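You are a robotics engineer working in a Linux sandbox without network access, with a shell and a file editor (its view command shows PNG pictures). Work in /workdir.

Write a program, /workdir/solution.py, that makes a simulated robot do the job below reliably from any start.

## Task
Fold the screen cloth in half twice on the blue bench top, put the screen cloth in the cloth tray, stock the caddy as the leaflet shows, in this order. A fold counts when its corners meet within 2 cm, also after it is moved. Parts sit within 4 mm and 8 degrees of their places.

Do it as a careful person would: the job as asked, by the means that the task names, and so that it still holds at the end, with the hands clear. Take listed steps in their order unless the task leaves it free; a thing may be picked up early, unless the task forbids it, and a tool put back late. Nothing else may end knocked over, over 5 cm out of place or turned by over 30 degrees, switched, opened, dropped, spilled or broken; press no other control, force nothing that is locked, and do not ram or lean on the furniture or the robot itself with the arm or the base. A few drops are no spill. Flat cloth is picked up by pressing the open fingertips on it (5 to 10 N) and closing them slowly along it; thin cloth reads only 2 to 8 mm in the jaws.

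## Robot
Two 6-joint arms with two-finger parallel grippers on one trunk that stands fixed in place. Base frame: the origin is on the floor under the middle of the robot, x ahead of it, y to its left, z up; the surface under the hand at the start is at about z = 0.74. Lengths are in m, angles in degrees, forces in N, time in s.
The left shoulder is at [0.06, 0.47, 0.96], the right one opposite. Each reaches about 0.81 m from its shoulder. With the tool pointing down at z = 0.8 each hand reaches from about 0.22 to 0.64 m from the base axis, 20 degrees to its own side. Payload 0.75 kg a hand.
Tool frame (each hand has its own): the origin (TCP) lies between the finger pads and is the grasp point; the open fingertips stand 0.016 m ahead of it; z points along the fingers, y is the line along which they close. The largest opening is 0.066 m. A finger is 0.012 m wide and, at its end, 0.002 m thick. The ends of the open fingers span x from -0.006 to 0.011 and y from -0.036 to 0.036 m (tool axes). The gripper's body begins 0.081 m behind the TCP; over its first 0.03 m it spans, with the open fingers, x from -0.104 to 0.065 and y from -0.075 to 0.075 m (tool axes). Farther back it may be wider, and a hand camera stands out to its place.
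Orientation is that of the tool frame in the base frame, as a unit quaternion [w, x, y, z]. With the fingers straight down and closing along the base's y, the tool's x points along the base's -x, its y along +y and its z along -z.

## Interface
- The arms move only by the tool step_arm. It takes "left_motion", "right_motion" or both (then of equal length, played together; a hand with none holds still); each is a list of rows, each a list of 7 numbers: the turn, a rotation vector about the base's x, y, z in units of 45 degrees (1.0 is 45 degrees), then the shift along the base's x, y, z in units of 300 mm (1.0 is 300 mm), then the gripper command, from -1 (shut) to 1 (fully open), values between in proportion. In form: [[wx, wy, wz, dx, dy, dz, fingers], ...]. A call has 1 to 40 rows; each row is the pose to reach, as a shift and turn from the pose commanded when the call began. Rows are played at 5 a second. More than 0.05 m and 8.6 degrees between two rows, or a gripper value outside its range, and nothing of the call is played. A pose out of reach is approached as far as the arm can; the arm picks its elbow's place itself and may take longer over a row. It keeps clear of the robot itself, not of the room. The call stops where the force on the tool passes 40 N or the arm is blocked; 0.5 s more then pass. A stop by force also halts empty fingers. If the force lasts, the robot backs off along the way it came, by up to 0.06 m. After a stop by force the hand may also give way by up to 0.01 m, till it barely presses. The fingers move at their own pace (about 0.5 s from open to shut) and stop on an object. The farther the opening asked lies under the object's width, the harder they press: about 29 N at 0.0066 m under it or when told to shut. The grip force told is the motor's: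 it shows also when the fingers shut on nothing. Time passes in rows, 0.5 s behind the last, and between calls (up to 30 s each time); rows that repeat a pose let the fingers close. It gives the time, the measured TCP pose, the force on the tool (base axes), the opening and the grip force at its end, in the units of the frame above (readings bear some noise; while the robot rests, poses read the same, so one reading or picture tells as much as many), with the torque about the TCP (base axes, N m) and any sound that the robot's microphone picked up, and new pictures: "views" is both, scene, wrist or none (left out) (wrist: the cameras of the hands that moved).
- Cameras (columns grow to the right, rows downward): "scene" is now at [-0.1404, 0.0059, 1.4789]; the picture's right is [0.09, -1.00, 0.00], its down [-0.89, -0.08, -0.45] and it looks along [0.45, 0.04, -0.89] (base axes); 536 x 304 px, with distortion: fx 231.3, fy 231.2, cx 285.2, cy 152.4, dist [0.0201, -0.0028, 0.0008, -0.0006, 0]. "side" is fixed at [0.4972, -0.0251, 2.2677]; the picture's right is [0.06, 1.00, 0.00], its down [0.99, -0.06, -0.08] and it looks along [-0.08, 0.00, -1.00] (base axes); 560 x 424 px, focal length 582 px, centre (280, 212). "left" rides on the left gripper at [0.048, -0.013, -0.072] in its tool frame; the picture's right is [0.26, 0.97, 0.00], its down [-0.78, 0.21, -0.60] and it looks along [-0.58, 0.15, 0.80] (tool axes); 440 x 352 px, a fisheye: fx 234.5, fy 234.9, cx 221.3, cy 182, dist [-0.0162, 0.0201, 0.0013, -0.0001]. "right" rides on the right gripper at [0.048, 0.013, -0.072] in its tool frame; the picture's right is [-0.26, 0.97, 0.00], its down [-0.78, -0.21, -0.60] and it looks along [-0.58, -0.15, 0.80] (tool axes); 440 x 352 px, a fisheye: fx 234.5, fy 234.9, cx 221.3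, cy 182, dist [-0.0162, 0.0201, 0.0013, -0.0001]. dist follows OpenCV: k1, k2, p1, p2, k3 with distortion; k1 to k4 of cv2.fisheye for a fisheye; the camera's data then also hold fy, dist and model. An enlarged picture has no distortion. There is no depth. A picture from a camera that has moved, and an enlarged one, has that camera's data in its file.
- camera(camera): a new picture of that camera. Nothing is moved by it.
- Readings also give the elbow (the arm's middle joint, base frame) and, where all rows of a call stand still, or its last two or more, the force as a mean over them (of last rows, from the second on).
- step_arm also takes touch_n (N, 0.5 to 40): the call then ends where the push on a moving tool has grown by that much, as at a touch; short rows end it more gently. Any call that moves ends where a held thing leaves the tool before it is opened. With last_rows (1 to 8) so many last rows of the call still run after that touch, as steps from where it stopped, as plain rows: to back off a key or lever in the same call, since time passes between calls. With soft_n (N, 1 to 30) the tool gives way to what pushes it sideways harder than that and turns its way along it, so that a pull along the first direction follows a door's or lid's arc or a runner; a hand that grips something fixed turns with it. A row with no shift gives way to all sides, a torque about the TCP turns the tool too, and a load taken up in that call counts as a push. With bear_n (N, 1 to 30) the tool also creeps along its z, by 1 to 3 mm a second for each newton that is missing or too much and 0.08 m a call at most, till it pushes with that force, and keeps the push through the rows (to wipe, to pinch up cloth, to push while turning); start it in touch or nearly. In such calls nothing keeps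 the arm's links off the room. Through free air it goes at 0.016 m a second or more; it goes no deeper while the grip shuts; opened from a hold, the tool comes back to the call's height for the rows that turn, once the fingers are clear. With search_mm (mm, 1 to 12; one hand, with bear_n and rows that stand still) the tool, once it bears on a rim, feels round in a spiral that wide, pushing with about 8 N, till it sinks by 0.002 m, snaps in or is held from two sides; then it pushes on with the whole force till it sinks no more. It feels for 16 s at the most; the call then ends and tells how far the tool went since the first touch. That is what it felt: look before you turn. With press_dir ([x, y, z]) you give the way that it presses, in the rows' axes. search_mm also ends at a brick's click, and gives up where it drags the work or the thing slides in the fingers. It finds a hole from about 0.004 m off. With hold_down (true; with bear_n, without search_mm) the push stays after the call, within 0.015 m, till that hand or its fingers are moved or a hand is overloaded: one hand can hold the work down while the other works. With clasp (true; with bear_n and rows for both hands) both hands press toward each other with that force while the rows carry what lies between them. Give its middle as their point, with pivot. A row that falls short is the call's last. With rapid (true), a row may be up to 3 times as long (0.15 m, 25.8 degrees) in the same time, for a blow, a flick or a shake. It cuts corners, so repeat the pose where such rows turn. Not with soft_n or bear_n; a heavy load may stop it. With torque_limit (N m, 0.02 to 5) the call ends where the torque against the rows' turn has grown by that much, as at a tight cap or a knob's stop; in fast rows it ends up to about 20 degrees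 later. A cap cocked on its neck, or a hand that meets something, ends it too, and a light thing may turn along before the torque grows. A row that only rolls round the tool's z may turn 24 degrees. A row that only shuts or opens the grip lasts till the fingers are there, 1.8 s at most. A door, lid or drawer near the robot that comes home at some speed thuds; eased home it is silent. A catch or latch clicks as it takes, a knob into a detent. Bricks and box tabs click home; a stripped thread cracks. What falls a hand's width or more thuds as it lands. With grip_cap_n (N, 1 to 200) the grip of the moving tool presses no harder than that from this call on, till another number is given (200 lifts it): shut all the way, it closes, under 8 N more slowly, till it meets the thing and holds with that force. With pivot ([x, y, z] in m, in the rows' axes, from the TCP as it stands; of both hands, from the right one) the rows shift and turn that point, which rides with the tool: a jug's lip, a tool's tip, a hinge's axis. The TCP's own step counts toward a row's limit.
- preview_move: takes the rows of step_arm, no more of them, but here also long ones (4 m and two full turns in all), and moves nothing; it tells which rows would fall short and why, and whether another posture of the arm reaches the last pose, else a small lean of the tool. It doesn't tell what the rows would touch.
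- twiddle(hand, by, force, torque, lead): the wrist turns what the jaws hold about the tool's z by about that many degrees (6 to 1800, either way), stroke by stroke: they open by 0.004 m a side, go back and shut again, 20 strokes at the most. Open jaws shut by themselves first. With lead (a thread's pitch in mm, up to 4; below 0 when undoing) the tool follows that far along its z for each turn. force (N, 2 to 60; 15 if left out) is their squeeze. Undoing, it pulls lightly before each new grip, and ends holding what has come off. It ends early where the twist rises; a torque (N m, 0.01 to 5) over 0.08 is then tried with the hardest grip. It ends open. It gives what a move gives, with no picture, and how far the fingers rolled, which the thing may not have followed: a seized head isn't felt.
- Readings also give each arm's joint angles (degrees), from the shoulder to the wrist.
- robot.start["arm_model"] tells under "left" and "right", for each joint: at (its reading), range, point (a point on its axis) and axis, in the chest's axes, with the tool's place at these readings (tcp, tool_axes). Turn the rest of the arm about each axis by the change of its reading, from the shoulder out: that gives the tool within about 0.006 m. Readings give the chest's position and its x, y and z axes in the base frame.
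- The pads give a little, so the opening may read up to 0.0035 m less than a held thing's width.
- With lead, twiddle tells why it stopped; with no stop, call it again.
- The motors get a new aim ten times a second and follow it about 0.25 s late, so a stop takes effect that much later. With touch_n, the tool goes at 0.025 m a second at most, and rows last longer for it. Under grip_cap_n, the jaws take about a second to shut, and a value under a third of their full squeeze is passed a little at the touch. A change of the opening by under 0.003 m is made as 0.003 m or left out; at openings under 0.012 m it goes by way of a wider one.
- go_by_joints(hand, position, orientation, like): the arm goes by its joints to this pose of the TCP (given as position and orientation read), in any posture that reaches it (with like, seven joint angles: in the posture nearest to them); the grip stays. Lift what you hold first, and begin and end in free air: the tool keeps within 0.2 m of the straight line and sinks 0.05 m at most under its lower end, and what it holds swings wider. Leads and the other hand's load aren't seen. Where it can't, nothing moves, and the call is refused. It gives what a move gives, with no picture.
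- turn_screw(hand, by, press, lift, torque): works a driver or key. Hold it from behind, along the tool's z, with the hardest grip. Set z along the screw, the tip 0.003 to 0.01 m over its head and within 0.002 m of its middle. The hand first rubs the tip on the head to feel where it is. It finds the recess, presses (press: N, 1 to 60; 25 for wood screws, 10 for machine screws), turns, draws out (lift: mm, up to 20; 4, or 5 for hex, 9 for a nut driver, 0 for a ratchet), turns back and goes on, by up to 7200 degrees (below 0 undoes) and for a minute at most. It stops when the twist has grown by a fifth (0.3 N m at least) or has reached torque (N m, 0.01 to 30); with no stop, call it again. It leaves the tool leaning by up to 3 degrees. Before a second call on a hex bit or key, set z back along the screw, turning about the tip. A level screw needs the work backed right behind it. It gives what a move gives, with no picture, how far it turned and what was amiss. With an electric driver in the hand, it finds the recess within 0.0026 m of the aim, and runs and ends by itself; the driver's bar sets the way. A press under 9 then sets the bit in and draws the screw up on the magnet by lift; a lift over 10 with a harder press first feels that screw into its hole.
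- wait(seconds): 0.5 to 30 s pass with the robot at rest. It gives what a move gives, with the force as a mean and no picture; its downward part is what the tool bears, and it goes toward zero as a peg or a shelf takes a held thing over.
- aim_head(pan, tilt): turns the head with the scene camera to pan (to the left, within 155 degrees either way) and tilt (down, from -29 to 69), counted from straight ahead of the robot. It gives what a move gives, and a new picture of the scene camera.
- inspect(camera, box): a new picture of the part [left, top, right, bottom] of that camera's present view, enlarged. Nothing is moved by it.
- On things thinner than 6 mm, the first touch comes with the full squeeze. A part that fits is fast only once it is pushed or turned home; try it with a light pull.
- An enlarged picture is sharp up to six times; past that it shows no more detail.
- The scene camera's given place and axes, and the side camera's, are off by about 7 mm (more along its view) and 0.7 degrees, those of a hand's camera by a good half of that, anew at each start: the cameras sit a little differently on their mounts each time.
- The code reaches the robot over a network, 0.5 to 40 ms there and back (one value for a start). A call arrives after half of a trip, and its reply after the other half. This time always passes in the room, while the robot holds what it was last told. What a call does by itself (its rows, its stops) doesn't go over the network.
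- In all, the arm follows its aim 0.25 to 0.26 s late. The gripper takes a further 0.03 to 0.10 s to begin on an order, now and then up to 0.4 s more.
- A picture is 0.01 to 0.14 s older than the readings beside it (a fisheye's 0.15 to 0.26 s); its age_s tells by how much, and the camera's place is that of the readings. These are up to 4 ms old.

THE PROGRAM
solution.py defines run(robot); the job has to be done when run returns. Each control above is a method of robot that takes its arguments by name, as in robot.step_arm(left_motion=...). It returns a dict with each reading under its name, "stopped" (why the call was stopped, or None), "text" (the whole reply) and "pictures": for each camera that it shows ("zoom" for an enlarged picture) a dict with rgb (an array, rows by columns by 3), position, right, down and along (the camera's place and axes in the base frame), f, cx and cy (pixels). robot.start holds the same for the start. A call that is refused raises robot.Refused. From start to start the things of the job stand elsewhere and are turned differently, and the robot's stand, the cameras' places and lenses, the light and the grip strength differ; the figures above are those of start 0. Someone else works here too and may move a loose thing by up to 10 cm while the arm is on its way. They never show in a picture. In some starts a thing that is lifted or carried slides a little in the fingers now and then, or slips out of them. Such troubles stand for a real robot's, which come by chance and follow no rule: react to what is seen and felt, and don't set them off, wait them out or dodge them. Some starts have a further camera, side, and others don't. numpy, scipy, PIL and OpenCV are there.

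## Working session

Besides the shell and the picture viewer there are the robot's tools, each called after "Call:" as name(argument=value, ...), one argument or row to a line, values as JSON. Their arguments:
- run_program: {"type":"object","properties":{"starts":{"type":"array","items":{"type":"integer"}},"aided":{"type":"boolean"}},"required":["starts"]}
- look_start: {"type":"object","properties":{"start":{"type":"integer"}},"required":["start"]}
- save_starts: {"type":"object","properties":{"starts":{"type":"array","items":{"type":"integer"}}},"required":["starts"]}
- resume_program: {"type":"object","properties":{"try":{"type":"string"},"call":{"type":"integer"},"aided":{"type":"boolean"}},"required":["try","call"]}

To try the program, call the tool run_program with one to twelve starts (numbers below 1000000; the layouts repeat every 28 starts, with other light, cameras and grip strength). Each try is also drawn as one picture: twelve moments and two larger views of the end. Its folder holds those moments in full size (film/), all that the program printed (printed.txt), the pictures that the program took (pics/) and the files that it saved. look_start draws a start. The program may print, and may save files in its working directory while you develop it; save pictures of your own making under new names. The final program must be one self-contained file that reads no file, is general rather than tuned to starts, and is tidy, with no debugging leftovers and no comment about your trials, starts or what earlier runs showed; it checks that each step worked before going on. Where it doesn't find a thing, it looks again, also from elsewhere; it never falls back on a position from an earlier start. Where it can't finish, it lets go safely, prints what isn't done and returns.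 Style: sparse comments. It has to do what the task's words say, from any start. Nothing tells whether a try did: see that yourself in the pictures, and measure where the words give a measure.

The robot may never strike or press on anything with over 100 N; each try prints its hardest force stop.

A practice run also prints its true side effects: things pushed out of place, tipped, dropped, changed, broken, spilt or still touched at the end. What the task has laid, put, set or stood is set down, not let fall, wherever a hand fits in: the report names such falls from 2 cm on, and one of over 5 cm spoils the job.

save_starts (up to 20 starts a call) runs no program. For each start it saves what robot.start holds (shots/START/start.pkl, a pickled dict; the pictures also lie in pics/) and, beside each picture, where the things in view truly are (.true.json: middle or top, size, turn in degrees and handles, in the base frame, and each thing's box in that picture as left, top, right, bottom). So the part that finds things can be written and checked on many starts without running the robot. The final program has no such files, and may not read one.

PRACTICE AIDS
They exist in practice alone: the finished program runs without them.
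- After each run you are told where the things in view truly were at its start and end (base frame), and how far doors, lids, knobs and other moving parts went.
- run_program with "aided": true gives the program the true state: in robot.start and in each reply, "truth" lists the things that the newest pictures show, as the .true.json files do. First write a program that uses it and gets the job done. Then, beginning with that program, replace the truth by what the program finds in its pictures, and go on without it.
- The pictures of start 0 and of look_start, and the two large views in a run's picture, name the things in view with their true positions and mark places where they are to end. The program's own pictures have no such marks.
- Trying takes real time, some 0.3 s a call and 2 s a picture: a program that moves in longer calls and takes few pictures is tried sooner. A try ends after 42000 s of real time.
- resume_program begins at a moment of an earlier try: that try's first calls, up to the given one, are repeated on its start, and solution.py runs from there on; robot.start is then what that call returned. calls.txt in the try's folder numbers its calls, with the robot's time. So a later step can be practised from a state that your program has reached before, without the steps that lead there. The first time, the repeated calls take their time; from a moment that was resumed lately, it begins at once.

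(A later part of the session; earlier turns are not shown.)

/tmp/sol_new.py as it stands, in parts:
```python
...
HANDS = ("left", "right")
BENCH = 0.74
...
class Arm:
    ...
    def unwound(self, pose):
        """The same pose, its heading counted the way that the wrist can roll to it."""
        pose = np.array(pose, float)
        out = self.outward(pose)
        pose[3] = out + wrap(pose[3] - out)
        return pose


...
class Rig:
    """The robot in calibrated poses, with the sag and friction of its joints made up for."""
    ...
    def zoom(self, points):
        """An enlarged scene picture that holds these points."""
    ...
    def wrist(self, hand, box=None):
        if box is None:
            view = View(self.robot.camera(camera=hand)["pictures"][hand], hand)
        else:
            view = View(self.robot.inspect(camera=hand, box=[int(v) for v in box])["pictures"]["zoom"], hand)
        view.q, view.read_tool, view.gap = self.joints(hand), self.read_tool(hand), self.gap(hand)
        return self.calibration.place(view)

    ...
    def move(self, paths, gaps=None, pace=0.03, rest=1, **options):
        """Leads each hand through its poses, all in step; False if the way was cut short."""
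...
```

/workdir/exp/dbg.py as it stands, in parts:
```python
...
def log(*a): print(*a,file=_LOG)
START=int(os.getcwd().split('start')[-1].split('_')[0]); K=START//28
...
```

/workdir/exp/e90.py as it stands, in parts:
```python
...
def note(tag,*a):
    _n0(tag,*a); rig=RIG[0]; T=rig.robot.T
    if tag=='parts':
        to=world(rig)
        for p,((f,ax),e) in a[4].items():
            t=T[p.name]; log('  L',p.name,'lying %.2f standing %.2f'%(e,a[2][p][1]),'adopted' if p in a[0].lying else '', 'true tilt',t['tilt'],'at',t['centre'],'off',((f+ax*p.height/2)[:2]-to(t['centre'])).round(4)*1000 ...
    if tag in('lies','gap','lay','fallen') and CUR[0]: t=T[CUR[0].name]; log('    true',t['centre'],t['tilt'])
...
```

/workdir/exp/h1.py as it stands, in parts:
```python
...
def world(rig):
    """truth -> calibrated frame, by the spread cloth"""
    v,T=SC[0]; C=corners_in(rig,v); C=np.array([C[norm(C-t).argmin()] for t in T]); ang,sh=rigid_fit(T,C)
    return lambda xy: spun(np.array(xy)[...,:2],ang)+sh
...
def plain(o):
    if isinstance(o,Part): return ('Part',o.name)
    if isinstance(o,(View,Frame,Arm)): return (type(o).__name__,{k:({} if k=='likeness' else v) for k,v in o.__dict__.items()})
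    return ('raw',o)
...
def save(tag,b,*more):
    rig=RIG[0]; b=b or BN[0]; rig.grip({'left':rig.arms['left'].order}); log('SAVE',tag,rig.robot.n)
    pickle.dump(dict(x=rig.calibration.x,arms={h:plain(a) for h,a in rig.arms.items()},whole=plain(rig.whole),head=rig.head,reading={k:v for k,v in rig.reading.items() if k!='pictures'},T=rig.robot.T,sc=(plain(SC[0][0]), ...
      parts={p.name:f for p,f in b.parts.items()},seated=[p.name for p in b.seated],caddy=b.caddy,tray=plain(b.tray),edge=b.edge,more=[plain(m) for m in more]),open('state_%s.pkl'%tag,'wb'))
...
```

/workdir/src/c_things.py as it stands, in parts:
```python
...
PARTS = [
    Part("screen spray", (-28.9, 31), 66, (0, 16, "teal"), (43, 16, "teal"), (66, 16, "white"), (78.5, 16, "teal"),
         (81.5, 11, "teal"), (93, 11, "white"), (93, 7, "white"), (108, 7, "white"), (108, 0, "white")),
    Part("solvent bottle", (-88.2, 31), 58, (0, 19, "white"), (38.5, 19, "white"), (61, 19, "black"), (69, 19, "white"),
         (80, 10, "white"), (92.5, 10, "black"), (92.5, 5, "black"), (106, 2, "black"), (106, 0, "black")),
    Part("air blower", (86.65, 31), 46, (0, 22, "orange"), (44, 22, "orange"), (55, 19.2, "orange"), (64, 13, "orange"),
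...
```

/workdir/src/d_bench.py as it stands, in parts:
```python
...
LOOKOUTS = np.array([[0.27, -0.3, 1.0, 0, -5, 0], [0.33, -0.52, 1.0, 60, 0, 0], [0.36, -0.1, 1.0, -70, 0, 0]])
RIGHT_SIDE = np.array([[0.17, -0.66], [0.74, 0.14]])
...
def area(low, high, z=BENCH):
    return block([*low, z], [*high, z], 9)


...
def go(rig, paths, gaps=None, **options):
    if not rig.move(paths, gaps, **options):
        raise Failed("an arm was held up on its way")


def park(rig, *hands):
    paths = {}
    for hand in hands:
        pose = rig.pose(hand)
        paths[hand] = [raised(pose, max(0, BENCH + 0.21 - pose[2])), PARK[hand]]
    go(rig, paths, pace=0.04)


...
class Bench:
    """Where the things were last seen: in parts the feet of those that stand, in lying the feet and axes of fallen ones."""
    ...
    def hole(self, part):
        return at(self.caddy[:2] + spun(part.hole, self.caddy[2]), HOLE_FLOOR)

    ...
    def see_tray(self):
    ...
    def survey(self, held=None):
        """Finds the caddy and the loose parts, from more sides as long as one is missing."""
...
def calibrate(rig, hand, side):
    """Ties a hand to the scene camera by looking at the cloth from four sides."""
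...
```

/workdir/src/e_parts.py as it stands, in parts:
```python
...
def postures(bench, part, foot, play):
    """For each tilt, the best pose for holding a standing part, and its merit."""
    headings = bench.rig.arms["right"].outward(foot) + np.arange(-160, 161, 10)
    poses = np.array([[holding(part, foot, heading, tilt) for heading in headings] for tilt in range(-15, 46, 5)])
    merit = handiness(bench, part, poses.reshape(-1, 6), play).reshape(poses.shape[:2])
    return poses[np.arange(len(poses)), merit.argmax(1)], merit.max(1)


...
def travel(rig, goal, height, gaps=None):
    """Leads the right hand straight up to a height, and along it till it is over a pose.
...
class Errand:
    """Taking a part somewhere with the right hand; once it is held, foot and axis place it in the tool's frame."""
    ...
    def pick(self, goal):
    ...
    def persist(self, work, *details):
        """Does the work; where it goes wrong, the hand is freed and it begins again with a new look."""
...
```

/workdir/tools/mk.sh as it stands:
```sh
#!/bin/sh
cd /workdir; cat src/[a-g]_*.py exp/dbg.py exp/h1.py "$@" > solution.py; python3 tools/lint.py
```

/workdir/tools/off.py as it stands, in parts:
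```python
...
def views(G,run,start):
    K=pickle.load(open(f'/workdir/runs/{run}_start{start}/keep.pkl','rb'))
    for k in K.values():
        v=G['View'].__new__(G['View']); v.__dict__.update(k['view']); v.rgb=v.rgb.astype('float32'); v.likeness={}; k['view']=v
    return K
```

```bash
cd /workdir; for s in 608 601 606; do echo == $s; grep -vE "^P (over|in|slid|stand|down|left)|^N (rings|others|tray)" runs/315_start$s/log.txt | cut -c1-190; done
```

```text
== 608
N parts #19 caddy 0.20 [-1. -2.] 0.74/4 0.78/4 0.74/3 0.71/4 0.81/3 0.69/3 0.77/4 0.63/3
  L swab tube lying 0.34 standing 0.63  true tilt 0 at [0.231, -0.295, 0.783] off [ 17.7 -19.2] bearing 142
N --- #19 screen spray [62.  0.] 12.0 12.0
N gap #25 30.2 18.7
    true [0.314, -0.149, 0.794] 1
DROPPED screen spray 28
SAVE drop0 29
N parts #33 caddy 0.20 [-1. -2.] 0.43/111 0.78/4 0.67/4 0.70/4 0.79/3 0.69/4 0.73/4 0.63/3
  L screen spray lying 0.77 standing 0.43 adopted true tilt 90 at [0.339, -0.268, 0.756] off [-0.3 -3.4] bearing -179
  L swab tube lying 0.39 standing 0.63  true tilt 0 at [0.231, -0.295, 0.783] off [115.3  23.3] bearing -179
N fallen #33 screen spray (180, -10, 0) -6.5
    true [0.339, -0.268, 0.756] 90
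N lies #36 screen spray 0.8
    true [0.339, -0.268, 0.756] 90
N gap #38 30.0 19.7
    true [0.339, -0.267, 0.756] 90
N lay #38 [  0.4  -0.5   0.8  80.  -10.    0. ] 17.0
    true [0.339, -0.267, 0.756] 90
STOP call 39 stopped in row 2 (right hand): the force on the tool passed its limit at 186 N (the readings are from after the stop); the commanded pose is now the measured one
P trouble #39 the right arm was stopped on its way true [-91.6  31.5] z-19 t88
N lay #39 [  0.4  -0.5   0.8  80.  -10.    0. ] 17.0
    true [0.346, -0.261, 0.774] 88
N parts #50 caddy 0.19 [-1. -2.] 0.43/279 0.78/4 0.59/48 0.72/4 0.81/3 0.69/3 0.77/4 0.63/2
  L screen spray lying 0.72 standing 0.43 adopted true tilt 90 at [0.421, -0.503, 0.756] off [-2.4 -0.5] bearing -99
  L air blower lying 0.71 standing 0.59 adopted true tilt 90 at [0.228, -0.145, 0.761] off [ 1.4 -4.7] bearing 30
  L swab tube lying 0.39 standing 0.63  true tilt 0 at [0.231, -0.295, 0.783] off [ 188.5 -206.3] bearing -98
N fallen #50 screen spray (0, -40, 0) 18.2
    true [0.421, -0.503, 0.756] 90
N lies #53 screen spray 0.8
    true [0.421, -0.503, 0.756] 90
N gap #55 30.0 17.8
    true [0.418, -0.502, 0.756] 90
P held #57 [-0.8 -0.3  1.2] [ 2.2 -4.5] 34 28 30 34 31 13 15 34 9 true [ -26.6 -224.5] z91 t5
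N parts #67 caddy 0.19 [-1. -2.] 0.78/1 0.78/4 0.59/47 0.72/4 0.80/3 0.69/4 0.77/3 0.63/2
  L air blower lying 0.70 standing 0.59 adopted true tilt 90 at [0.228, -0.145, 0.761] off [ 1.6 -4.3] bearing 29
  L swab tube lying 0.34 standing 0.63  true tilt 0 at [0.231, -0.295, 0.783] off [ 230.8 -267.3] bearing 161
N --- #67 screen spray [-7.3  0. ] 12.0 12.0
N gap #73 30.0 17.4
    true [0.407, -0.516, 0.794] 1
P held #75 [-2.4  0.7 -0.9] [ 0.8 -1.3] 47 48 47 32 36 15 33 34 17 true [-3.6  2.5] z100 t1
DONE screen spray
N --- #83 finger cot tube [-36.3 -15. ] 5.7 11.3
N gap #89 28.1 18.3
    true [0.231, -0.357, 0.775] 2
DROPPED finger cot tube 92
SAVE drop1 93
N parts #97 caddy 0.17 [-1. -2.] 0.80/4 0.60/49 0.59/285 0.80/3 0.70/3 0.77/4 0.64/3
  L air blower lying 0.71 standing 0.60 adopted true tilt 90 at [0.228, -0.144, 0.761] off [ 0.3 -3.4] bearing 36
  L finger cot tube lying 0.59 standing 0.59  true tilt 90 at [0.434, -0.213, 0.782] off [-11.1 -21.7] bearing -6
  L swab tube lying 0.35 standing 0.64  true tilt 0 at [0.231, -0.295, 0.783] off [ 18.5 -17.7] bearing 142
N --- #97 finger cot tube [-62.2  -5. ] 6.4 11.8
P trouble #99 the things round the finger cot tube do not stay in place true [-0.7 25.3] z-4 t90
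N parts #105 caddy 0.17 [-1. -2.] 0.80/4 0.59/48 0.59/285 0.80/3 0.69/3 0.77/3 0.63/3
  L air blower lying 0.70 standing 0.59 adopted true tilt 90 at [0.228, -0.144, 0.761] off [ 0.3 -3.4] bearing 36
  L finger cot tube lying 0.58 standing 0.59  true tilt 90 at [0.434, -0.213, 0.782] off [-169.4 -213.6] bearing -74
  L swab tube lying 0.35 standing 0.63  true tilt 0 at [0.231, -0.295, 0.783] off [ 17.7 -19.2] bearing 142
N --- #105 finger cot tube [-62.3   5. ] 6.2 11.6
P trouble #109 the finger cot tube is not between the fingers true [-0.7 25.3] z-4 t90
N parts #115 caddy 0.17 [-1. -2.] 0.80/4 0.59/48 0.60/285 0.81/3 0.69/4 0.77/3 0.63/3
  L air blower lying 0.71 standing 0.59 adopted true tilt 90 at [0.229, -0.144, 0.761] off [ 0.6 -5.3] bearing 29
  L finger cot tube lying 0.58 standing 0.60  true tilt 90 at [0.434, -0.213, 0.782] off [-167.9 -214.6] bearing -78
  L swab tube lying 0.35 standing 0.63  true tilt 0 at [0.231, -0.295, 0.783] off [ 17.7 -18.5] bearing 142
N --- #115 finger cot tube [-62.3  15. ] 5.9 10.6
P trouble #119 the finger cot tube is not between the fingers true [-0.7 25.3] z-4 t90
N parts #125 caddy 0.17 [-1. -2.] 0.80/3 0.59/48 0.59/285 0.81/3 0.70/3 0.77/4 0.64/3
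  L air blower lying 0.71 standing 0.59 adopted true tilt 90 at [0.229, -0.144, 0.761] off [ 0.  -5.7] bearing 28
  L finger cot tube lying 0.58 standing 0.59  true tilt 90 at [0.434, -0.213, 0.782] off [-169.4 -216.1] bearing -78
  L swab tube lying 0.35 standing 0.64  true tilt 0 at [0.231, -0.295, 0.783] off [ 17.7 -18.4] bearing 142
N --- #125 finger cot tube [-62.3 -15. ] 5.7 11.3
P trouble #129 the finger cot tube is not between the fingers true [-0.7 25.3] z-4 t90
FAILED #131 the finger cot tube is not between the fingers
N parts #135 caddy 0.17 [-0. -2.] 0.80/4 0.59/48 0.59/285 0.80/3 0.69/4 0.77/4 0.64/3
  L air blower lying 0.71 standing 0.59 adopted true tilt 90 at [0.229, -0.144, 0.761] off [-0.7 -3.3] bearing 36
  L finger cot tube lying 0.57 standing 0.59  true tilt 90 at [0.434, -0.213, 0.782] off [-169.4 -215.4] bearing -78
  L swab tube lying 0.34 standing 0.64  true tilt 0 at [0.231, -0.295, 0.783] off [ 18.1 -18.2] bearing 145
R cloth max 418 xy 418 off (-15 -290 -3) | parts ok true [-182.7  -72.3] z-29 t0 true [-202.5   33.1] z-35 t90 true [-0.7 25.3] z-4 t90 true [-154.9 -147.3] z-29 t0 true [-154.1 -143.2] z-29
== 601
N parts #19 caddy 0.16 [0. 0.] 0.78/1 0.75/1 0.70/1 0.81/2 0.88/0 0.71/1 0.82/1 0.66/2
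N --- #19 solvent bottle [54. 10.] 11.7 11.7
N gap #24 35.9 15.7
    true [0.342, -0.077, 0.793] 0
DROPPED solvent bottle 27
SAVE drop0 28
N parts #32 caddy 0.13 [0. 0.] 0.78/2 0.46/226 0.70/2 0.82/2 0.87/0 0.71/2 0.81/1 0.66/2
  L solvent bottle lying 0.60 standing 0.46 adopted true tilt 90 at [0.453, -0.109, 0.787] off [ 195.9 -131.3] bearing -6
N fallen #32 solvent bottle (0, 20, 10) 10.4
    true [0.453, -0.109, 0.787] 90
N lies #35 solvent bottle 0.5
    true [0.453, -0.109, 0.787] 90
MOVED call 36 leaflet [0.736, -0.096, 0.873] [0.767, -0.1, 0.873]
N gap #37 0.0 0.1
    true [0.453, -0.109, 0.787] 90
N lay #37 [ 0.5 -0.5  0.8  0.  20.  10. ] 17.7
    true [0.453, -0.109, 0.787] 90
N parts #50 caddy 0.12 [0. 0.] 0.79/2 0.47/271 0.70/2 0.83/2 0.88/1 0.71/1 0.82/1 0.67/2
  L solvent bottle lying 0.59 standing 0.47 adopted true tilt 90 at [0.453, -0.109, 0.787] off [ 245.5 -147.2] bearing 0
N fallen #50 solvent bottle (0, 30, 10) 9.0
    true [0.453, -0.109, 0.787] 90
N lies #53 solvent bottle 0.6
    true [0.453, -0.109, 0.787] 90
MOVED call 54 leaflet [0.77, -0.1, 0.873] [0.788, -0.097, 0.873]
STOP call 54 stopped in row 9 (right hand): the force on the tool passed its limit at 40 N (the readings are from after the stop); the commanded pose is now the measured one
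P trouble #54 an arm was held up on its way true [-53.1 -24.1] z-6 t90
N parts #60 caddy 0.13 [0. 0.] 0.78/2 0.47/298 0.70/2 0.83/2 0.87/0 0.71/2 0.81/1 0.66/2
  L solvent bottle lying 0.60 standing 0.47 adopted true tilt 90 at [0.453, -0.109, 0.787] off [ 278.5 -149.4] bearing 2
N fallen #60 solvent bottle (0, 40, 10) 6.9
    true [0.453, -0.109, 0.787] 90
N lies #63 solvent bottle 0.6
    true [0.453, -0.109, 0.787] 90
STOP call 64 stopped in row 3 (right hand): the force on the tool passed its limit at 40 N (the readings are from after the stop); the commanded pose is now the measured one
P trouble #64 an arm was held up on its way true [-53.1 -24.1] z-6 t90
N parts #70 caddy 0.13 [0. 0.] 0.78/2 0.46/298 0.69/2 0.83/2 0.87/0 0.71/2 0.81/1 0.66/2
  L solvent bottle lying 0.60 standing 0.46 adopted true tilt 90 at [0.453, -0.109, 0.787] off [ 279.2 -140.1] bearing -1
N fallen #70 solvent bottle (0, 40, 10) 6.9
    true [0.453, -0.109, 0.787] 90
N lies #73 solvent bottle 0.6
    true [0.453, -0.109, 0.787] 90
STOP call 74 stopped in row 6 (right hand): the force on the tool passed its limit at 66 N (the readings are from after the stop); the commanded pose is now the measured one
P trouble #74 an arm was held up on its way true [-53.1 -24.1] z-6 t90
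N parts #80 caddy 0.13 [0. 0.] 0.78/2 0.46/295 0.70/3 0.83/2 0.87/0 0.71/2 0.81/2 0.67/2
  L solvent bottle lying 0.59 standing 0.46 adopted true tilt 90 at [0.453, -0.109, 0.787] off [ 281.5 -133.8] bearing 0
N fallen #80 solvent bottle (180, -40, -10) 2.6
    true [0.453, -0.109, 0.787] 90
N lies #83 solvent bottle 0.5
    true [0.453, -0.109, 0.787] 90
STOP call 85 stopped in row 32 (right hand): the force on the tool passed its limit at 40 N (the readings are from after the stop); the commanded pose is now the measured one
P trouble #85 an arm was held up on its way true [-53.1 -24.1] z-6 t90
FAILED #87 an arm was held up on its way
N parts #91 caddy 0.13 [0. 0.] 0.78/2 0.46/296 0.71/2 0.82/1 0.87/0 0.71/2 0.82/1 0.65/2
  L solvent bottle lying 0.59 standing 0.46 adopted true tilt 90 at [0.453, -0.109, 0.787] off [ 280.7 -132.7] bearing -1
  L swab tube lying 0.41 standing 0.65  true tilt 0 at [0.23, -0.096, 0.783] off [-2.7 -8.6] bearing 86
N --- #91 sticker tub [10.8  0. ] 12.0 10.2
N gap #97 33.8 17.5
    true [0.421, -0.4, 0.769] 1
DROPPED sticker tub 100
SAVE drop1 101
N parts #105 caddy 0.11 [0. 0.] 0.78/1 0.46/296 0.71/2 0.83/1 0.37/127 0.71/2 0.81/1 0.65/2
  L solvent bottle lying 0.59 standing 0.46 adopted true tilt 90 at [0.453, -0.109, 0.787] off [ 280.7 -133.4] bearing -1
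  L sticker tub lying 0.55 standing 0.37 adopted true tilt 70 at [0.436, -0.25, 0.782] off [-4.4 -4.4] bearing 74
N fallen #105 sticker tub (0, -40, 0) 19.0
    true [0.436, -0.25, 0.782] 70
N lies #108 sticker tub 0.6
    true [0.436, -0.25, 0.782] 70
N gap #110 34.8 16.7
    true [0.434, -0.249, 0.782] 69
P held #112 [-0.5  0.5  1. ] [ 2.5 -3.7] 8 16 6 5 8 6 3 10 3 true [   3.5 -114.6] z91 t17
N parts #123 caddy 0.12 [0. 1.] 0.78/2 0.46/297 0.70/2 0.83/2 0.88/0 0.70/2 0.81/1 0.66/2
  L solvent bottle lying 0.59 standing 0.46 adopted true tilt 90 at [0.453, -0.107, 0.787] off [ 280.7 -133.9] bearing -1
N --- #123 sticker tub [13.1  0. ] 12.0 10.2
N gap #128 33.4 17.5
    true [0.44, -0.38, 0.769] 1
P held #130 [-0.1 -0.8 -1.4] [-1.1  0.2] 61 58 62 37 26 23 31 26 21 true [1.5 0.4] z97 t1
DONE sticker tub
R cloth max 419 xy 419 off (46 -309 -3) | parts true [-167.  -286.8] z-29 t0 true [-53.1 -22.1] z-5 t90 true [-244.   -74.3] z-29 t0 true [-157.1   30.5] z-29 t0 ok true [-108.6  -84.8] z-29
== 606
N parts #19 caddy 0.19 [1. 1.] 0.83/1 0.79/3 0.73/0 0.86/1 0.78/2 0.66/1 0.71/1 0.77/2
N --- #19 lens brush [33.4  0. ] 12.0 7.2
N gap #24 19.6 20.7
    true [0.456, -0.206, 0.78] 2
DROPPED lens brush 27
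SAVE drop0 28
N parts #32 caddy 0.19 [1. 1.] 0.82/1 0.80/3 0.75/1 0.86/1 0.83/2 0.66/1 0.41/188 0.76/2
  L lens brush lying 0.47 standing 0.41 adopted true tilt 92 at [0.534, -0.273, 0.778] off [1.6 0.7] bearing -94
N fallen #32 lens brush (0, -40, 0) 17.6
    true [0.534, -0.273, 0.778] 92
N lies #35 lens brush 0.5
    true [0.534, -0.273, 0.778] 92
N gap #37 0.0 16.4
    true [0.534, -0.273, 0.778] 92
P trouble #38 the lens brush slipped out of the hand true [ -5.4 -47.9] z-7 t92
N parts #44 caddy 0.14 [2. 1.] 0.82/2 0.80/2 0.74/1 0.85/1 0.83/2 0.67/1 0.42/189 0.77/2
  L lens brush lying 0.47 standing 0.42 adopted true tilt 92 at [0.534, -0.273, 0.778] off [ 4.3 32. ] bearing -30
N fallen #44 lens brush (0, 0, 0) 11.6
    true [0.534, -0.273, 0.778] 92
N lies #47 lens brush 0.5
    true [0.534, -0.273, 0.778] 92
N gap #49 0.0 14.6
    true [0.542, -0.272, 0.778] 90
N lay #49 [  0.5  -0.5   0.8 -20.    0.    0. ] 19.1
    true [0.542, -0.272, 0.778] 90
N parts #60 caddy 0.14 [2. 2.] 0.83/2 0.80/2 0.75/0 0.85/1 0.83/2 0.67/1 0.40/124 0.77/1
  L lens brush lying 0.48 standing 0.40 adopted true tilt 90 at [0.538, -0.271, 0.778] off [-0.9  4.4] bearing -53
N fallen #60 lens brush (0, -40, 0) 11.8
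    true [0.538, -0.271, 0.778] 90
N lies #63 lens brush 0.5
    true [0.538, -0.271, 0.778] 90
N gap #65 0.0 15.6
    true [0.538, -0.271, 0.778] 90
P trouble #66 the lens brush slipped out of the hand true [ -1.4 -45.9] z-3 t90
N parts #72 caddy 0.14 [2. 2.] 0.83/2 0.80/3 0.75/1 0.85/1 0.83/2 0.66/0 0.41/191 0.77/2
  L lens brush lying 0.47 standing 0.41 adopted true tilt 90 at [0.538, -0.271, 0.778] off [ 2.9 30.4] bearing -27
N fallen #72 lens brush (0, 0, 0) 11.7
    true [0.538, -0.271, 0.778] 90
N lies #75 lens brush 0.5
    true [0.538, -0.271, 0.778] 90
N gap #77 19.8 21.1
    true [0.544, -0.265, 0.778] 90
N lay #77 [  0.5  -0.5   0.8 -20.    0.    0. ] 19.1
    true [0.544, -0.265, 0.778] 90
N parts #86 caddy 0.14 [2. 1.] 0.82/2 0.80/2 0.75/1 0.85/1 0.83/2 0.67/1 0.53/26 0.77/2
  L lens brush lying 0.69 standing 0.53 adopted true tilt 90 at [0.512, -0.46, 0.75] off [-0.4  0.1] bearing -21
N fallen #86 lens brush (0, 0, 0) 11.9
    true [0.512, -0.46, 0.75] 90
N lies #89 lens brush 0.8
    true [0.512, -0.46, 0.75] 90
N gap #91 19.6 21.2
    true [0.511, -0.461, 0.75] 90
N lay #91 [  0.5  -0.5   0.8 -20.    0.    0. ] 19.1
    true [0.511, -0.461, 0.75] 90
N parts #100 caddy 0.14 [2. 0.] 0.81/2 0.80/3 0.74/1 0.85/1 0.83/2 0.66/4 0.57/23 0.77/2
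  L lens brush lying 0.72 standing 0.57 adopted true tilt 90 at [0.498, -0.458, 0.75] off [0.9 1.1] bearing -21
N fallen #100 lens brush (0, -40, 0) 13.0
    true [0.498, -0.458, 0.75] 90
N lies #103 lens brush 0.8
    true [0.498, -0.458, 0.75] 90
N gap #105 19.6 21.0
    true [0.498, -0.458, 0.75] 90
P held #107 [-1.4  0.1  1.2] [3.5 3.8] 62 52 46 25 42 24 31 28 20 true [ -17.4 -234.9] z81 t6
N parts #115 caddy 0.14 [2. 1.] 0.82/2 0.80/2 0.76/1 0.85/1 0.83/2 0.67/1 0.79/2 0.77/2
N --- #115 lens brush [0.7 0. ] 12.0 7.2
N gap #120 19.6 20.9
    true [0.515, -0.468, 0.78] 1
P held #122 [-1.4  0.8 -1.9] [-0.3 -1.9] 42 41 19 26 26 11 21 27 13 true [3.6 5.1] z95 t2
DONE lens brush
N --- #130 solvent bottle [-37.9  20. ] 10.6 10.8
N gap #135 36.0 19.9
    true [0.333, -0.463, 0.793] 1
DROPPED solvent bottle 138
SAVE drop1 139
N parts #143 caddy 0.19 [2. 2.] 0.83/0 0.52/21 0.74/1 0.86/1 0.83/2 0.67/1 0.77/2
  L solvent bottle lying 0.70 standing 0.52 adopted true tilt 90 at [0.492, -0.395, 0.759] off [0.3 0.1] bearing -26
N fallen #143 solvent bottle (0, -40, 0) 2.8
    true [0.492, -0.395, 0.759] 90
N lies #146 solvent bottle 0.8
    true [0.492, -0.395, 0.759] 90
STOP call 147 stopped in row 9 (right hand): the force on the tool passed its limit at 40 N (the readings are from after the stop); the commanded pose is now the measured one
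P trouble #147 an arm was held up on its way true [-121.4 -218.3] z-33 t90
N parts #153 caddy 0.18 [2. 2.] 0.83/1 0.52/20 0.75/0 0.86/1 0.83/2 0.66/4 0.77/2
  L solvent bottle lying 0.69 standing 0.52 adopted true tilt 90 at [0.492, -0.395, 0.759] off [0.3 0.9] bearing -26
N fallen #153 solvent bottle (0, -40, 0) 2.8
    true [0.492, -0.395, 0.759] 90
N lies #156 solvent bottle 0.8
    true [0.492, -0.395, 0.759] 90
STOP call 157 stopped in row 9 (right hand): the force on the tool passed its limit at 40 N (the readings are from after the stop); the commanded pose is now the measured one
P trouble #157 an arm was held up on its way true [-121.4 -218.3] z-33 t90
N parts #163 caddy 0.18 [2. 2.] 0.82/1 0.51/21 0.74/1 0.86/1 0.83/2 0.66/1 0.77/2
  L solvent bottle lying 0.69 standing 0.51 adopted true tilt 90 at [0.492, -0.395, 0.759] off [ 0.3 -0.6] bearing -26
N fallen #163 solvent bottle (0, -40, 0) 3.3
    true [0.492, -0.395, 0.759] 90
N lies #166 solvent bottle 0.8
    true [0.492, -0.395, 0.759] 90
STOP call 167 stopped in row 9 (right hand): the force on the tool passed its limit at 40 N (the readings are from after the stop); the commanded pose is now the measured one
P trouble #167 an arm was held up on its way true [-121.4 -218.3] z-33 t90
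N parts #173 caddy 0.18 [1. 1.] 0.82/0 0.52/21 0.74/0 0.86/2 0.83/2 0.66/0 0.77/2
  L solvent bottle lying 0.69 standing 0.52 adopted true tilt 90 at [0.492, -0.395, 0.759] off [0.3 0.1] bearing -26
N fallen #173 solvent bottle (0, -40, 0) 2.8
    true [0.492, -0.395, 0.759] 90
N lies #176 solvent bottle 0.8
    true [0.492, -0.395, 0.759] 90
STOP call 177 stopped in row 9 (right hand): the force on the tool passed its limit at 40 N (the readings are from after the stop); the commanded pose is now the measured one
P trouble #177 an arm was held up on its way true [-121.4 -218.3] z-33 t90
FAILED #179 an arm was held up on its way
N parts #183 caddy 0.18 [2. 2.] 0.83/1 0.51/21 0.75/1 0.85/1 0.83/2 0.66/1 0.77/2
  L solvent bottle lying 0.69 standing 0.51 adopted true tilt 90 at [0.492, -0.395, 0.759] off [0.3 0.1] bearing -26
R cloth max 418 xy 418 off (55 -303 -3) | parts true [-204.1 -198.7] z-29 t0 true [-121.4 -218.3] z-33 t90 true [-290.1   -7.6] z-29 t0 true [-241.6    2.9] z-29 t0 true [-131.4  165.2] z-29
```

```bash
cd /workdir && for s in 602 603 604 605 607; do echo == $s; grep -vE "^P (over|in|slid|stand|down|left)|^N (rings|others|tray|parts|lay)|^R |^    true|SAVE" runs/315_start$s/log.txt | grep -vE "^  L .*[0-9]  true tilt 0" | cut -c1-150 | uniq | head -48; done
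```

```text
== 602
N --- #19 air blower [53.9  0. ] 12.0 6.2
N gap #25 36.5 17.3
DROPPED air blower 28
  L air blower lying 0.75 standing 0.58 adopted true tilt 90 at [0.361, -0.077, 0.762] off [-0.7  0.9] bearing 176
N fallen #33 air blower (180, 0, 0) 11.6
N lies #36 air blower 0.8
N gap #38 33.4 17.8
  L air blower lying 0.61 standing 0.54 adopted true tilt 90 at [0.341, -0.496, 0.761] off [16.8 18.9] bearing -50
N fallen #51 air blower (0, -40, 0) 18.9
N lies #54 air blower 0.7
N gap #56 36.1 18.3
P held #58 [-0.7 -0.9  2.3] [ 1.7 -4.3] 64 62 62 67 63 63 45 42 29 true [-189.9 -201. ] z89 t6
  L air blower lying 0.58 standing 0.52 adopted true tilt 0 at [0.332, -0.498, 0.794] off [ 13.9 -13.4] bearing -46
N fallen #67 air blower (0, -40, 0) 19.0
N lies #70 air blower 0.6
MOVED call 72 air blower [0.332, -0.498, 0.794] [0.334, -0.487, 0.794]
N gap #72 0.0 0.1
P trouble #73 the air blower slipped out of the hand true [-190.9 -188. ] z-29 t0
N --- #79 air blower [-3.6  0. ] 12.0 6.2
P trouble #81 the things round the air blower do not stay in place true [-190.9 -188. ] z-29 t0
N --- #87 air blower [ -3.6 -10. ] 11.7 5.1
N gap #93 36.9 17.1
P held #95 [1.7 0.1 1.2] [1.8 0.5] 54 64 51 50 64 51 41 39 40 true [-2.9  2. ] z97 t0
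DONE air blower
N --- #105 inspection torch [36.4  0. ] 12.0 12.0
N gap #111 25.8 18.7
DROPPED inspection torch 114
  L inspection torch lying 0.47 standing 0.40 adopted true tilt 0 at [0.461, -0.23, 0.81] off [-1.8  4.4] bearing -35
N fallen #119 inspection torch (0, 0, 0) 11.5
N lies #122 inspection torch 0.4
N gap #124 0.0 24.5
  L inspection torch lying 0.47 standing 0.39 adopted true tilt 0 at [0.461, -0.23, 0.81] off [ 4.5 -0. ] bearing -17
N fallen #137 inspection torch (0, 10, 0) 11.5
N lies #140 inspection torch 0.4
STOP call 141 stopped in row 13 (right hand): the force on the tool passed its limit at 53 N (the readings are from after the stop); the commanded pos
P trouble #141 an arm was held up on its way true [-11.3  -3.6] z-1 t0
  L inspection torch lying 0.47 standing 0.39 adopted true tilt 0 at [0.461, -0.23, 0.81] off [1.3 1.6] bearing -7
N fallen #147 inspection torch (0, 10, 0) 11.5
N lies #150 inspection torch 0.4
STOP call 151 stopped in row 12 (right hand): the force on the tool passed its limit at 54 N (the readings are from after the stop); the commanded pos
P trouble #151 an arm was held up on its way true [-11.3  -3.6] z-1 t0
  L inspection torch lying 0.48 standing 0.39 adopted true tilt 0 at [0.461, -0.23, 0.81] off [1.3 0.9] bearing -8
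N fallen #157 inspection torch (0, 10, 0) 11.6
N lies #160 inspection torch 0.4
STOP call 161 stopped in row 12 (right hand): the force on the tool passed its limit at 54 N (the readings are from after the stop); the commanded pos
P trouble #161 an arm was held up on its way true [-11.3  -3.6] z-1 t0
  L inspection torch lying 0.47 standing 0.39 adopted true tilt 0 at [0.461, -0.23, 0.81] off [ 5.2 -0.3] bearing -19
N fallen #167 inspection torch (0, 10, 0) 11.5
== 603
N --- #19 finger cot tube [36.7  5. ] 11.9 11.9
N gap #25 27.4 19.2
DROPPED finger cot tube 28
N --- #33 finger cot tube [-41.6   5. ] 11.5 11.9
N gap #39 36.0 18.1
P held #41 [ 2.7  0.5 -2.8] [1.8 0.9] 19 14 14 15 12 8 13 11 9 true [-158.4   56.9] z-35 t90
P held #48 [ 2.4 -0.9 -1.7] [4.1 2.1] 20 12 18 13 7 7 15 14 6 true [-158.4   56.9] z-35 t90
P held #55 [ 3.7  0.4 -2.4] [6.6 3.2] 15 12 15 13 12 14 14 9 8 true [-158.4   56.9] z-35 t90
P held #62 [ 2.5  0.9 -0.3] [8.7 3.5] 14 12 16 13 8 9 11 13 13 true [-158.4   56.9] z-35 t90
P held #71 [ 1.9  0.5 -1.4] [10.1  3.8] 15 8 18 14 4 5 13 13 9 true [-158.4   56.9] z-35 t90
P trouble #78 the finger cot tube does not go into its hole true [-158.4   56.9] z-35 t90
P held #80 [ 0.6  0.2 -1.8] [10.  6.] 16 20 16 15 26 16 22 22 18 true [-158.4   56.9] z-35 t90
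  L solvent bottle lying 0.68 standing 0.45 adopted true tilt 90 at [0.453, -0.324, 0.759] off [-3.8  1.3] bearing -99
  L finger cot tube lying 0.64 standing 0.59 adopted true tilt 90 at [0.459, -0.158, 0.755] off [11.8  2.4] bearing -179
N fallen #89 finger cot tube (180, 0, 0) 11.8
N lies #92 finger cot tube 0.8
N gap #94 27.4 19.5
  L solvent bottle lying 0.68 standing 0.47 adopted true tilt 90 at [0.453, -0.324, 0.759] off [-3.8  1.3] bearing -99
  L finger cot tube lying 0.69 standing 0.54 adopted true tilt 90 at [0.492, -0.499, 0.755] off [0.7 3.4] bearing -96
N fallen #106 finger cot tube (0, -40, 0) 18.2
N lies #109 finger cot tube 0.8
N gap #111 28.4 19.1
P held #113 [ 1.5 -1.2  0.6] [ 2.5 -4.6] 44 45 44 44 44 46 33 21 24 true [-128.4 -224.1] z86 t5
  L solvent bottle lying 0.69 standing 0.50 adopted true tilt 90 at [0.453, -0.324, 0.759] off [-4.2  1.9] bearing -98
N --- #122 finger cot tube [-7. 15.] 11.3 11.3
N gap #128 27.7 18.7
P held #130 [ 1.4  0.6 -0.3] [-0.1 -1.1] 41 39 41 26 20 19 22 22 20 true [-3.4  3.9] z96 t1
DONE finger cot tube
N --- #138 lens brush [0.2 0. ] 11.8 7.2
N gap #144 20.2 17.1
DROPPED lens brush 147
  L solvent bottle lying 0.69 standing 0.50 adopted true tilt 90 at [0.453, -0.324, 0.759] off [-4.2  1.9] bearing -98
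  L lens brush lying 0.50 standing 0.42 adopted true tilt 92 at [0.606, -0.255, 0.778] off [-5.3  1.5] bearing -6
N fallen #152 lens brush (0, 30, -10) 8.9
N lies #155 lens brush 0.5
N gap #157 19.8 19.8
  L solvent bottle lying 0.68 standing 0.47 adopted true tilt 90 at [0.453, -0.324, 0.759] off [-3.8  2. ] bearing -99
  L lens brush lying 0.72 standing 0.59 adopted true tilt 90 at [0.495, -0.503, 0.75] off [-1.2  3.1] bearing -27
N fallen #167 lens brush (0, -40, 0) 19.1
N lies #170 lens brush 0.8
N gap #172 19.8 18.8
P held #174 [-0.1 -1.4  1.5] [ 2.1 -3.7] 51 46 41 52 48 18 37 30 14 true [ -30.  -267.3] z84 t5
  L solvent bottle lying 0.68 standing 0.50 adopted true tilt 90 at [0.453, -0.324, 0.759] off [-3.8  2. ] bearing -99
N --- #182 lens brush [-4.6  0. ] 12.0 7.2
N gap #188 19.4 18.5
P held #190 [ 1.7 -0.  -0. ] [-0.1  0.1] 39 33 24 28 24 28 14 15 26 true [-4.   0.7] z99 t0
DONE lens brush
== 604
N --- #19 sticker tub [23.2  0. ] 12.0 10.2
N gap #24 33.5 19.3
DROPPED sticker tub 27
  L sticker tub lying 0.51 standing 0.41 adopted true tilt 0 at [0.472, -0.308, 0.797] off [-6.6  4.6] bearing -29
N fallen #32 sticker tub (0, -40, 0) 18.9
N lies #35 sticker tub 0.3
P trouble #35 the sticker tub does not stay in its place true [-84.7 -29.2] z-1 t0
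  L sticker tub lying 0.51 standing 0.41 adopted true tilt 0 at [0.472, -0.308, 0.797] off [-6.5  4. ] bearing -27
N fallen #41 sticker tub (0, -40, 0) 18.9
N lies #44 sticker tub 0.3
P trouble #44 the sticker tub does not stay in its place true [-84.7 -29.2] z-1 t0
  L sticker tub lying 0.51 standing 0.41 adopted true tilt 0 at [0.472, -0.308, 0.797] off [-6.5  4.7] bearing -27
N fallen #50 sticker tub (0, -40, 0) 18.9
N lies #53 sticker tub 0.3
P trouble #53 the sticker tub does not stay in its place true [-84.7 -29.2] z-1 t0
  L sticker tub lying 0.51 standing 0.41 adopted true tilt 0 at [0.472, -0.308, 0.797] off [-6.5  4. ] bearing -27
N fallen #59 sticker tub (0, -40, 0) 18.9
N lies #62 sticker tub 0.3
P trouble #62 the sticker tub does not stay in its place true [-84.7 -29.2] z-1 t0
FAILED #64 the sticker tub does not stay in its place
  L sticker tub lying 0.51 standing 0.41 adopted true tilt 0 at [0.472, -0.308, 0.797] off [-6.5  4. ] bearing -27
N --- #68 swab tube [3.8 0. ] 12.0 12.0
N gap #73 24.6 18.6
DROPPED swab tube 76
  L sticker tub lying 0.51 standing 0.41 adopted true tilt 0 at [0.472, -0.308, 0.797] off [-6.5  4.7] bearing -27
  L swab tube lying 0.49 standing 0.49  true tilt 90 at [0.391, -0.515, 0.753] off [ 2.1 -3.3] bearing -81
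N --- #81 swab tube [109.9  -5. ] 6.4 11.9
P trouble #83 the swab tube does not stay in its place true [-187.   -62.7] z-34 t90
  L sticker tub lying 0.51 standing 0.41 adopted true tilt 0 at [0.472, -0.308, 0.797] off [-6.5  4. ] bearing -27
  L swab tube lying 0.49 standing 0.48  true tilt 90 at [0.391, -0.515, 0.753] off [ 1.9 -3.9] bearing -79
N --- #89 swab tube [-0.  5.] 6.7 11.9
P trouble #91 the swab tube does not stay in its place true [-187.   -62.7] z-34 t90
  L sticker tub lying 0.51 standing 0.41 adopted true tilt 0 at [0.472, -0.308, 0.797] off [-6.6  4.6] bearing -29
  L swab tube lying 0.49 standing 0.49  true tilt 90 at [0.391, -0.515, 0.753] off [ 1.  -3.4] bearing -83
N --- #97 swab tube [130. -15.] 5.2 11.2
P trouble #101 the swab tube is not between the fingers true [-187.   -62.7] z-34 t90
  L sticker tub lying 0.51 standing 0.41 adopted true tilt 0 at [0.472, -0.308, 0.797] off [-6.5  4. ] bearing -27
  L swab tube lying 0.50 standing 0.49  true tilt 90 at [0.391, -0.515, 0.753] off [ 0.7 -3.4] bearing -84
N --- #107 swab tube [109.9  15. ] 5.1 11.3
P trouble #109 the swab tube does not stay in its place true [-187.   -62.7] z-34 t90
FAILED #111 the swab tube does not stay in its place
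  L sticker tub lying 0.51 standing 0.41 adopted true tilt 0 at [0.472, -0.308, 0.797] off [-6.5  4. ] bearing -27
  L swab tube lying 0.49 standing 0.50  true tilt 90 at [0.391, -0.515, 0.753] off [ 2.1 -3.3] bearing -81
== 605
N --- #19 inspection torch [40.2  0. ] 12.0 12.0
N gap #24 26.5 18.6
DROPPED inspection torch 27
N --- #32 inspection torch [23.6  0. ] 12.0 12.0
N gap #38 25.7 18.9
P held #40 [-0.1  0.8 -1.2] [-0.1 -1.2] 56 57 47 51 51 27 25 35 15 true [0.1 1. ] z99 t1
DONE inspection torch
N --- #50 screen spray [36.7  0. ] 12.0 12.0
N gap #56 30.0 17.9
DROPPED screen spray 59
N --- #64 screen spray [18.9  0. ] 12.0 12.0
N gap #70 30.0 17.8
P held #72 [-1.1  0.3 -1. ] [ 0.4 -1.2] 46 46 46 31 33 38 31 32 6 true [-1.5  2.6] z100 t2
DONE screen spray
== 607
N --- #19 swab tube [57.2  0. ] 12.0 12.0
N gap #24 24.5 18.1
DROPPED swab tube 27
  L swab tube lying 0.56 standing 0.51 adopted true tilt 90 at [0.528, -0.207, 0.781] off [0.4 0.9] bearing -1
N fallen #32 swab tube (0, 0, 0) 11.9
N lies #35 swab tube 0.6
N gap #37 25.7 17.7
  L swab tube lying 0.67 standing 0.50 adopted true tilt 90 at [0.465, -0.498, 0.753] off [ 2.4 -0.2] bearing -3
N fallen #47 swab tube (0, -40, 0) 19.2
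N lies #50 swab tube 0.8
N gap #52 25.4 18.3
P held #54 [ 1.3 -2.1 -1.6] [ 2.8 -2.2] 59 58 50 48 22 47 18 19 12 true [  10.5 -256.4] z84 t5
N --- #62 swab tube [-4.6  0. ] 12.0 12.0
N gap #68 24.8 17.5
P held #70 [ 0.1  1.1 -0.1] [ 0.1 -1.3] 45 46 47 45 40 42 35 39 10 true [3.5 1.6] z97 t1
DONE swab tube
N --- #78 air blower [40.5  0. ] 12.0 6.2
N gap #84 36.3 14.7
DROPPED air blower 87
  L air blower lying 0.64 standing 0.53 adopted true tilt 90 at [0.437, -0.502, 0.762] off [ 3.2 -2.9] bearing -43
N fallen #92 air blower (0, -40, 0) 19.0
N lies #95 air blower 0.8
N gap #97 36.6 15.4
P held #99 [-1.  -0.2 -1.7] [3.9 6.6] 66 59 71 43 47 41 32 36 25 true [-181.7 -124.6] z91 t6
  L air blower lying 0.74 standing 0.58 adopted true tilt 0 at [0.438, -0.5, 0.794] off [ 19.7 -17.3] bearing -41
N fallen #107 air blower (0, -40, 0) 19.1
N lies #110 air blower 0.6
N gap #113 36.3 17.0
P held #115 [ 0.9 -0.5 -0.1] [0.6 1.4] 4 4 3 3 1 3 3 4 3 true [-188.7 -134.6] z114 t88
  L air blower lying 0.60 standing 0.48 adopted true tilt 90 at [0.419, -0.526, 0.761] off [-2.3  2.6] bearing -129
N fallen #124 air blower (0, -40, 0) 17.5
N lies #127 air blower 0.8
N gap #129 35.7 18.8
P held #132 [-0.3  0.4 -0.7] [4.  3.8] 68 63 68 66 45 45 46 42 26 true [-196.7 -140.6] z91 t5
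  L air blower lying 0.70 standing 0.63 adopted true tilt 0 at [0.421, -0.516, 0.794] off [ 20.  -19.8] bearing -46
P trouble #140 the air blower is not to be seen standing true [-197.7 -142.6] z-29 t0
  L air blower lying 0.70 standing 0.62 adopted true tilt 0 at [0.421, -0.516, 0.794] off [ 20.  -19.8] bearing -46
N fallen #146 air blower (0, -40, 0) 19.0
N lies #149 air blower 0.6
N gap #152 36.0 19.0
P held #154 [-0.4 -0.8  0.8] [1.2 1.7] 4 3 1 4 4 3 5 4 6 true [-207.7 -153.6] z105 t87
  L air blower lying 0.61 standing 0.50 adopted true tilt 90 at [0.396, -0.541, 0.761] off [ 5.5 44.9] bearing 89
N fallen #170 air blower (180, 0, 0) 11.2
N lies #173 air blower 0.7
N gap #175 34.1 16.0
  L air blower lying 0.67 standing 0.49 adopted true tilt 90 at [0.464, -0.492, 0.761] off [-0.2  1.4] bearing -101
N fallen #185 air blower (0, -40, 0) 18.0
N lies #188 air blower 0.8
```

```bash
cd /workdir && cat > exp/e91.py <<'E'
def _run(robot):
    rig=Rig(robot); bench=Bench(rig); rng=np.random.default_rng(START); out=[]
    def shots():
        park(rig,'right'); views=[rig.zoom(area(*RIGHT_SIDE,BENCH+0.04))]
        for pose in LOOKOUTS: go(rig,{'right':pose},rest=2,pace=0.04); views.append(rig.wrist('right'))
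        to=world(rig); T=rig.robot.T
        out.append(dict(views=[plain(v) for v in views],whole=plain(rig.whole),caddy=bench.caddy,tray=plain(bench.tray),edge=bench.edge,seated=[p.name for p in bench.seated],call=robot.n,
            truth={p.name:(np.r_[to(T[p.name]['centre']),T[p.name]['centre'][2]],T[p.name]['tilt']) for p in PARTS}))
        pickle.dump(out,open('drops.pkl','wb'))
    try:
        park(rig,*HANDS); calibrate(rig,'right',-1); bench.see_tray(); bench.survey(); shots()
        Errand(bench,PARTS[0]).persist(Errand.insert)
        for k,part in enumerate((PARTS[1],PARTS[2+START%6],PARTS[2+(START+1+START//6%5)%6])):
            if part not in bench.parts or rig.robot.T[part.name]['tilt']>5: continue
            e=Errand(bench,part); e.suspicious=False; e.pick(bench.hole(part))
            a=rig.pose('right'); b=rig.arms['right'].unwound(postures(bench,part,bench.hole(part),0.008)[0][e.row])
            travel(rig,a+(b-a)*min(1,rng.uniform(0.2,1.1)+(k==0)*0.5),BENCH+0.125+part.hold)
            rig.move({'right':rig.pose('right')+[*rng.normal(0,0.008,2),0,0,rng.normal(0,4),rng.normal(0,4)]},{'right':0.06},grip_cap_n=200); robot.wait(seconds=3)
            log('DROPPED',part.name,robot.n); save('drop%d'%k,bench,part); shots()
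    except Failed as e: note('FAILED',e)
    park(rig,'right')
E
tools/mk.sh exp/e91.py
```

```text
(no output)
```

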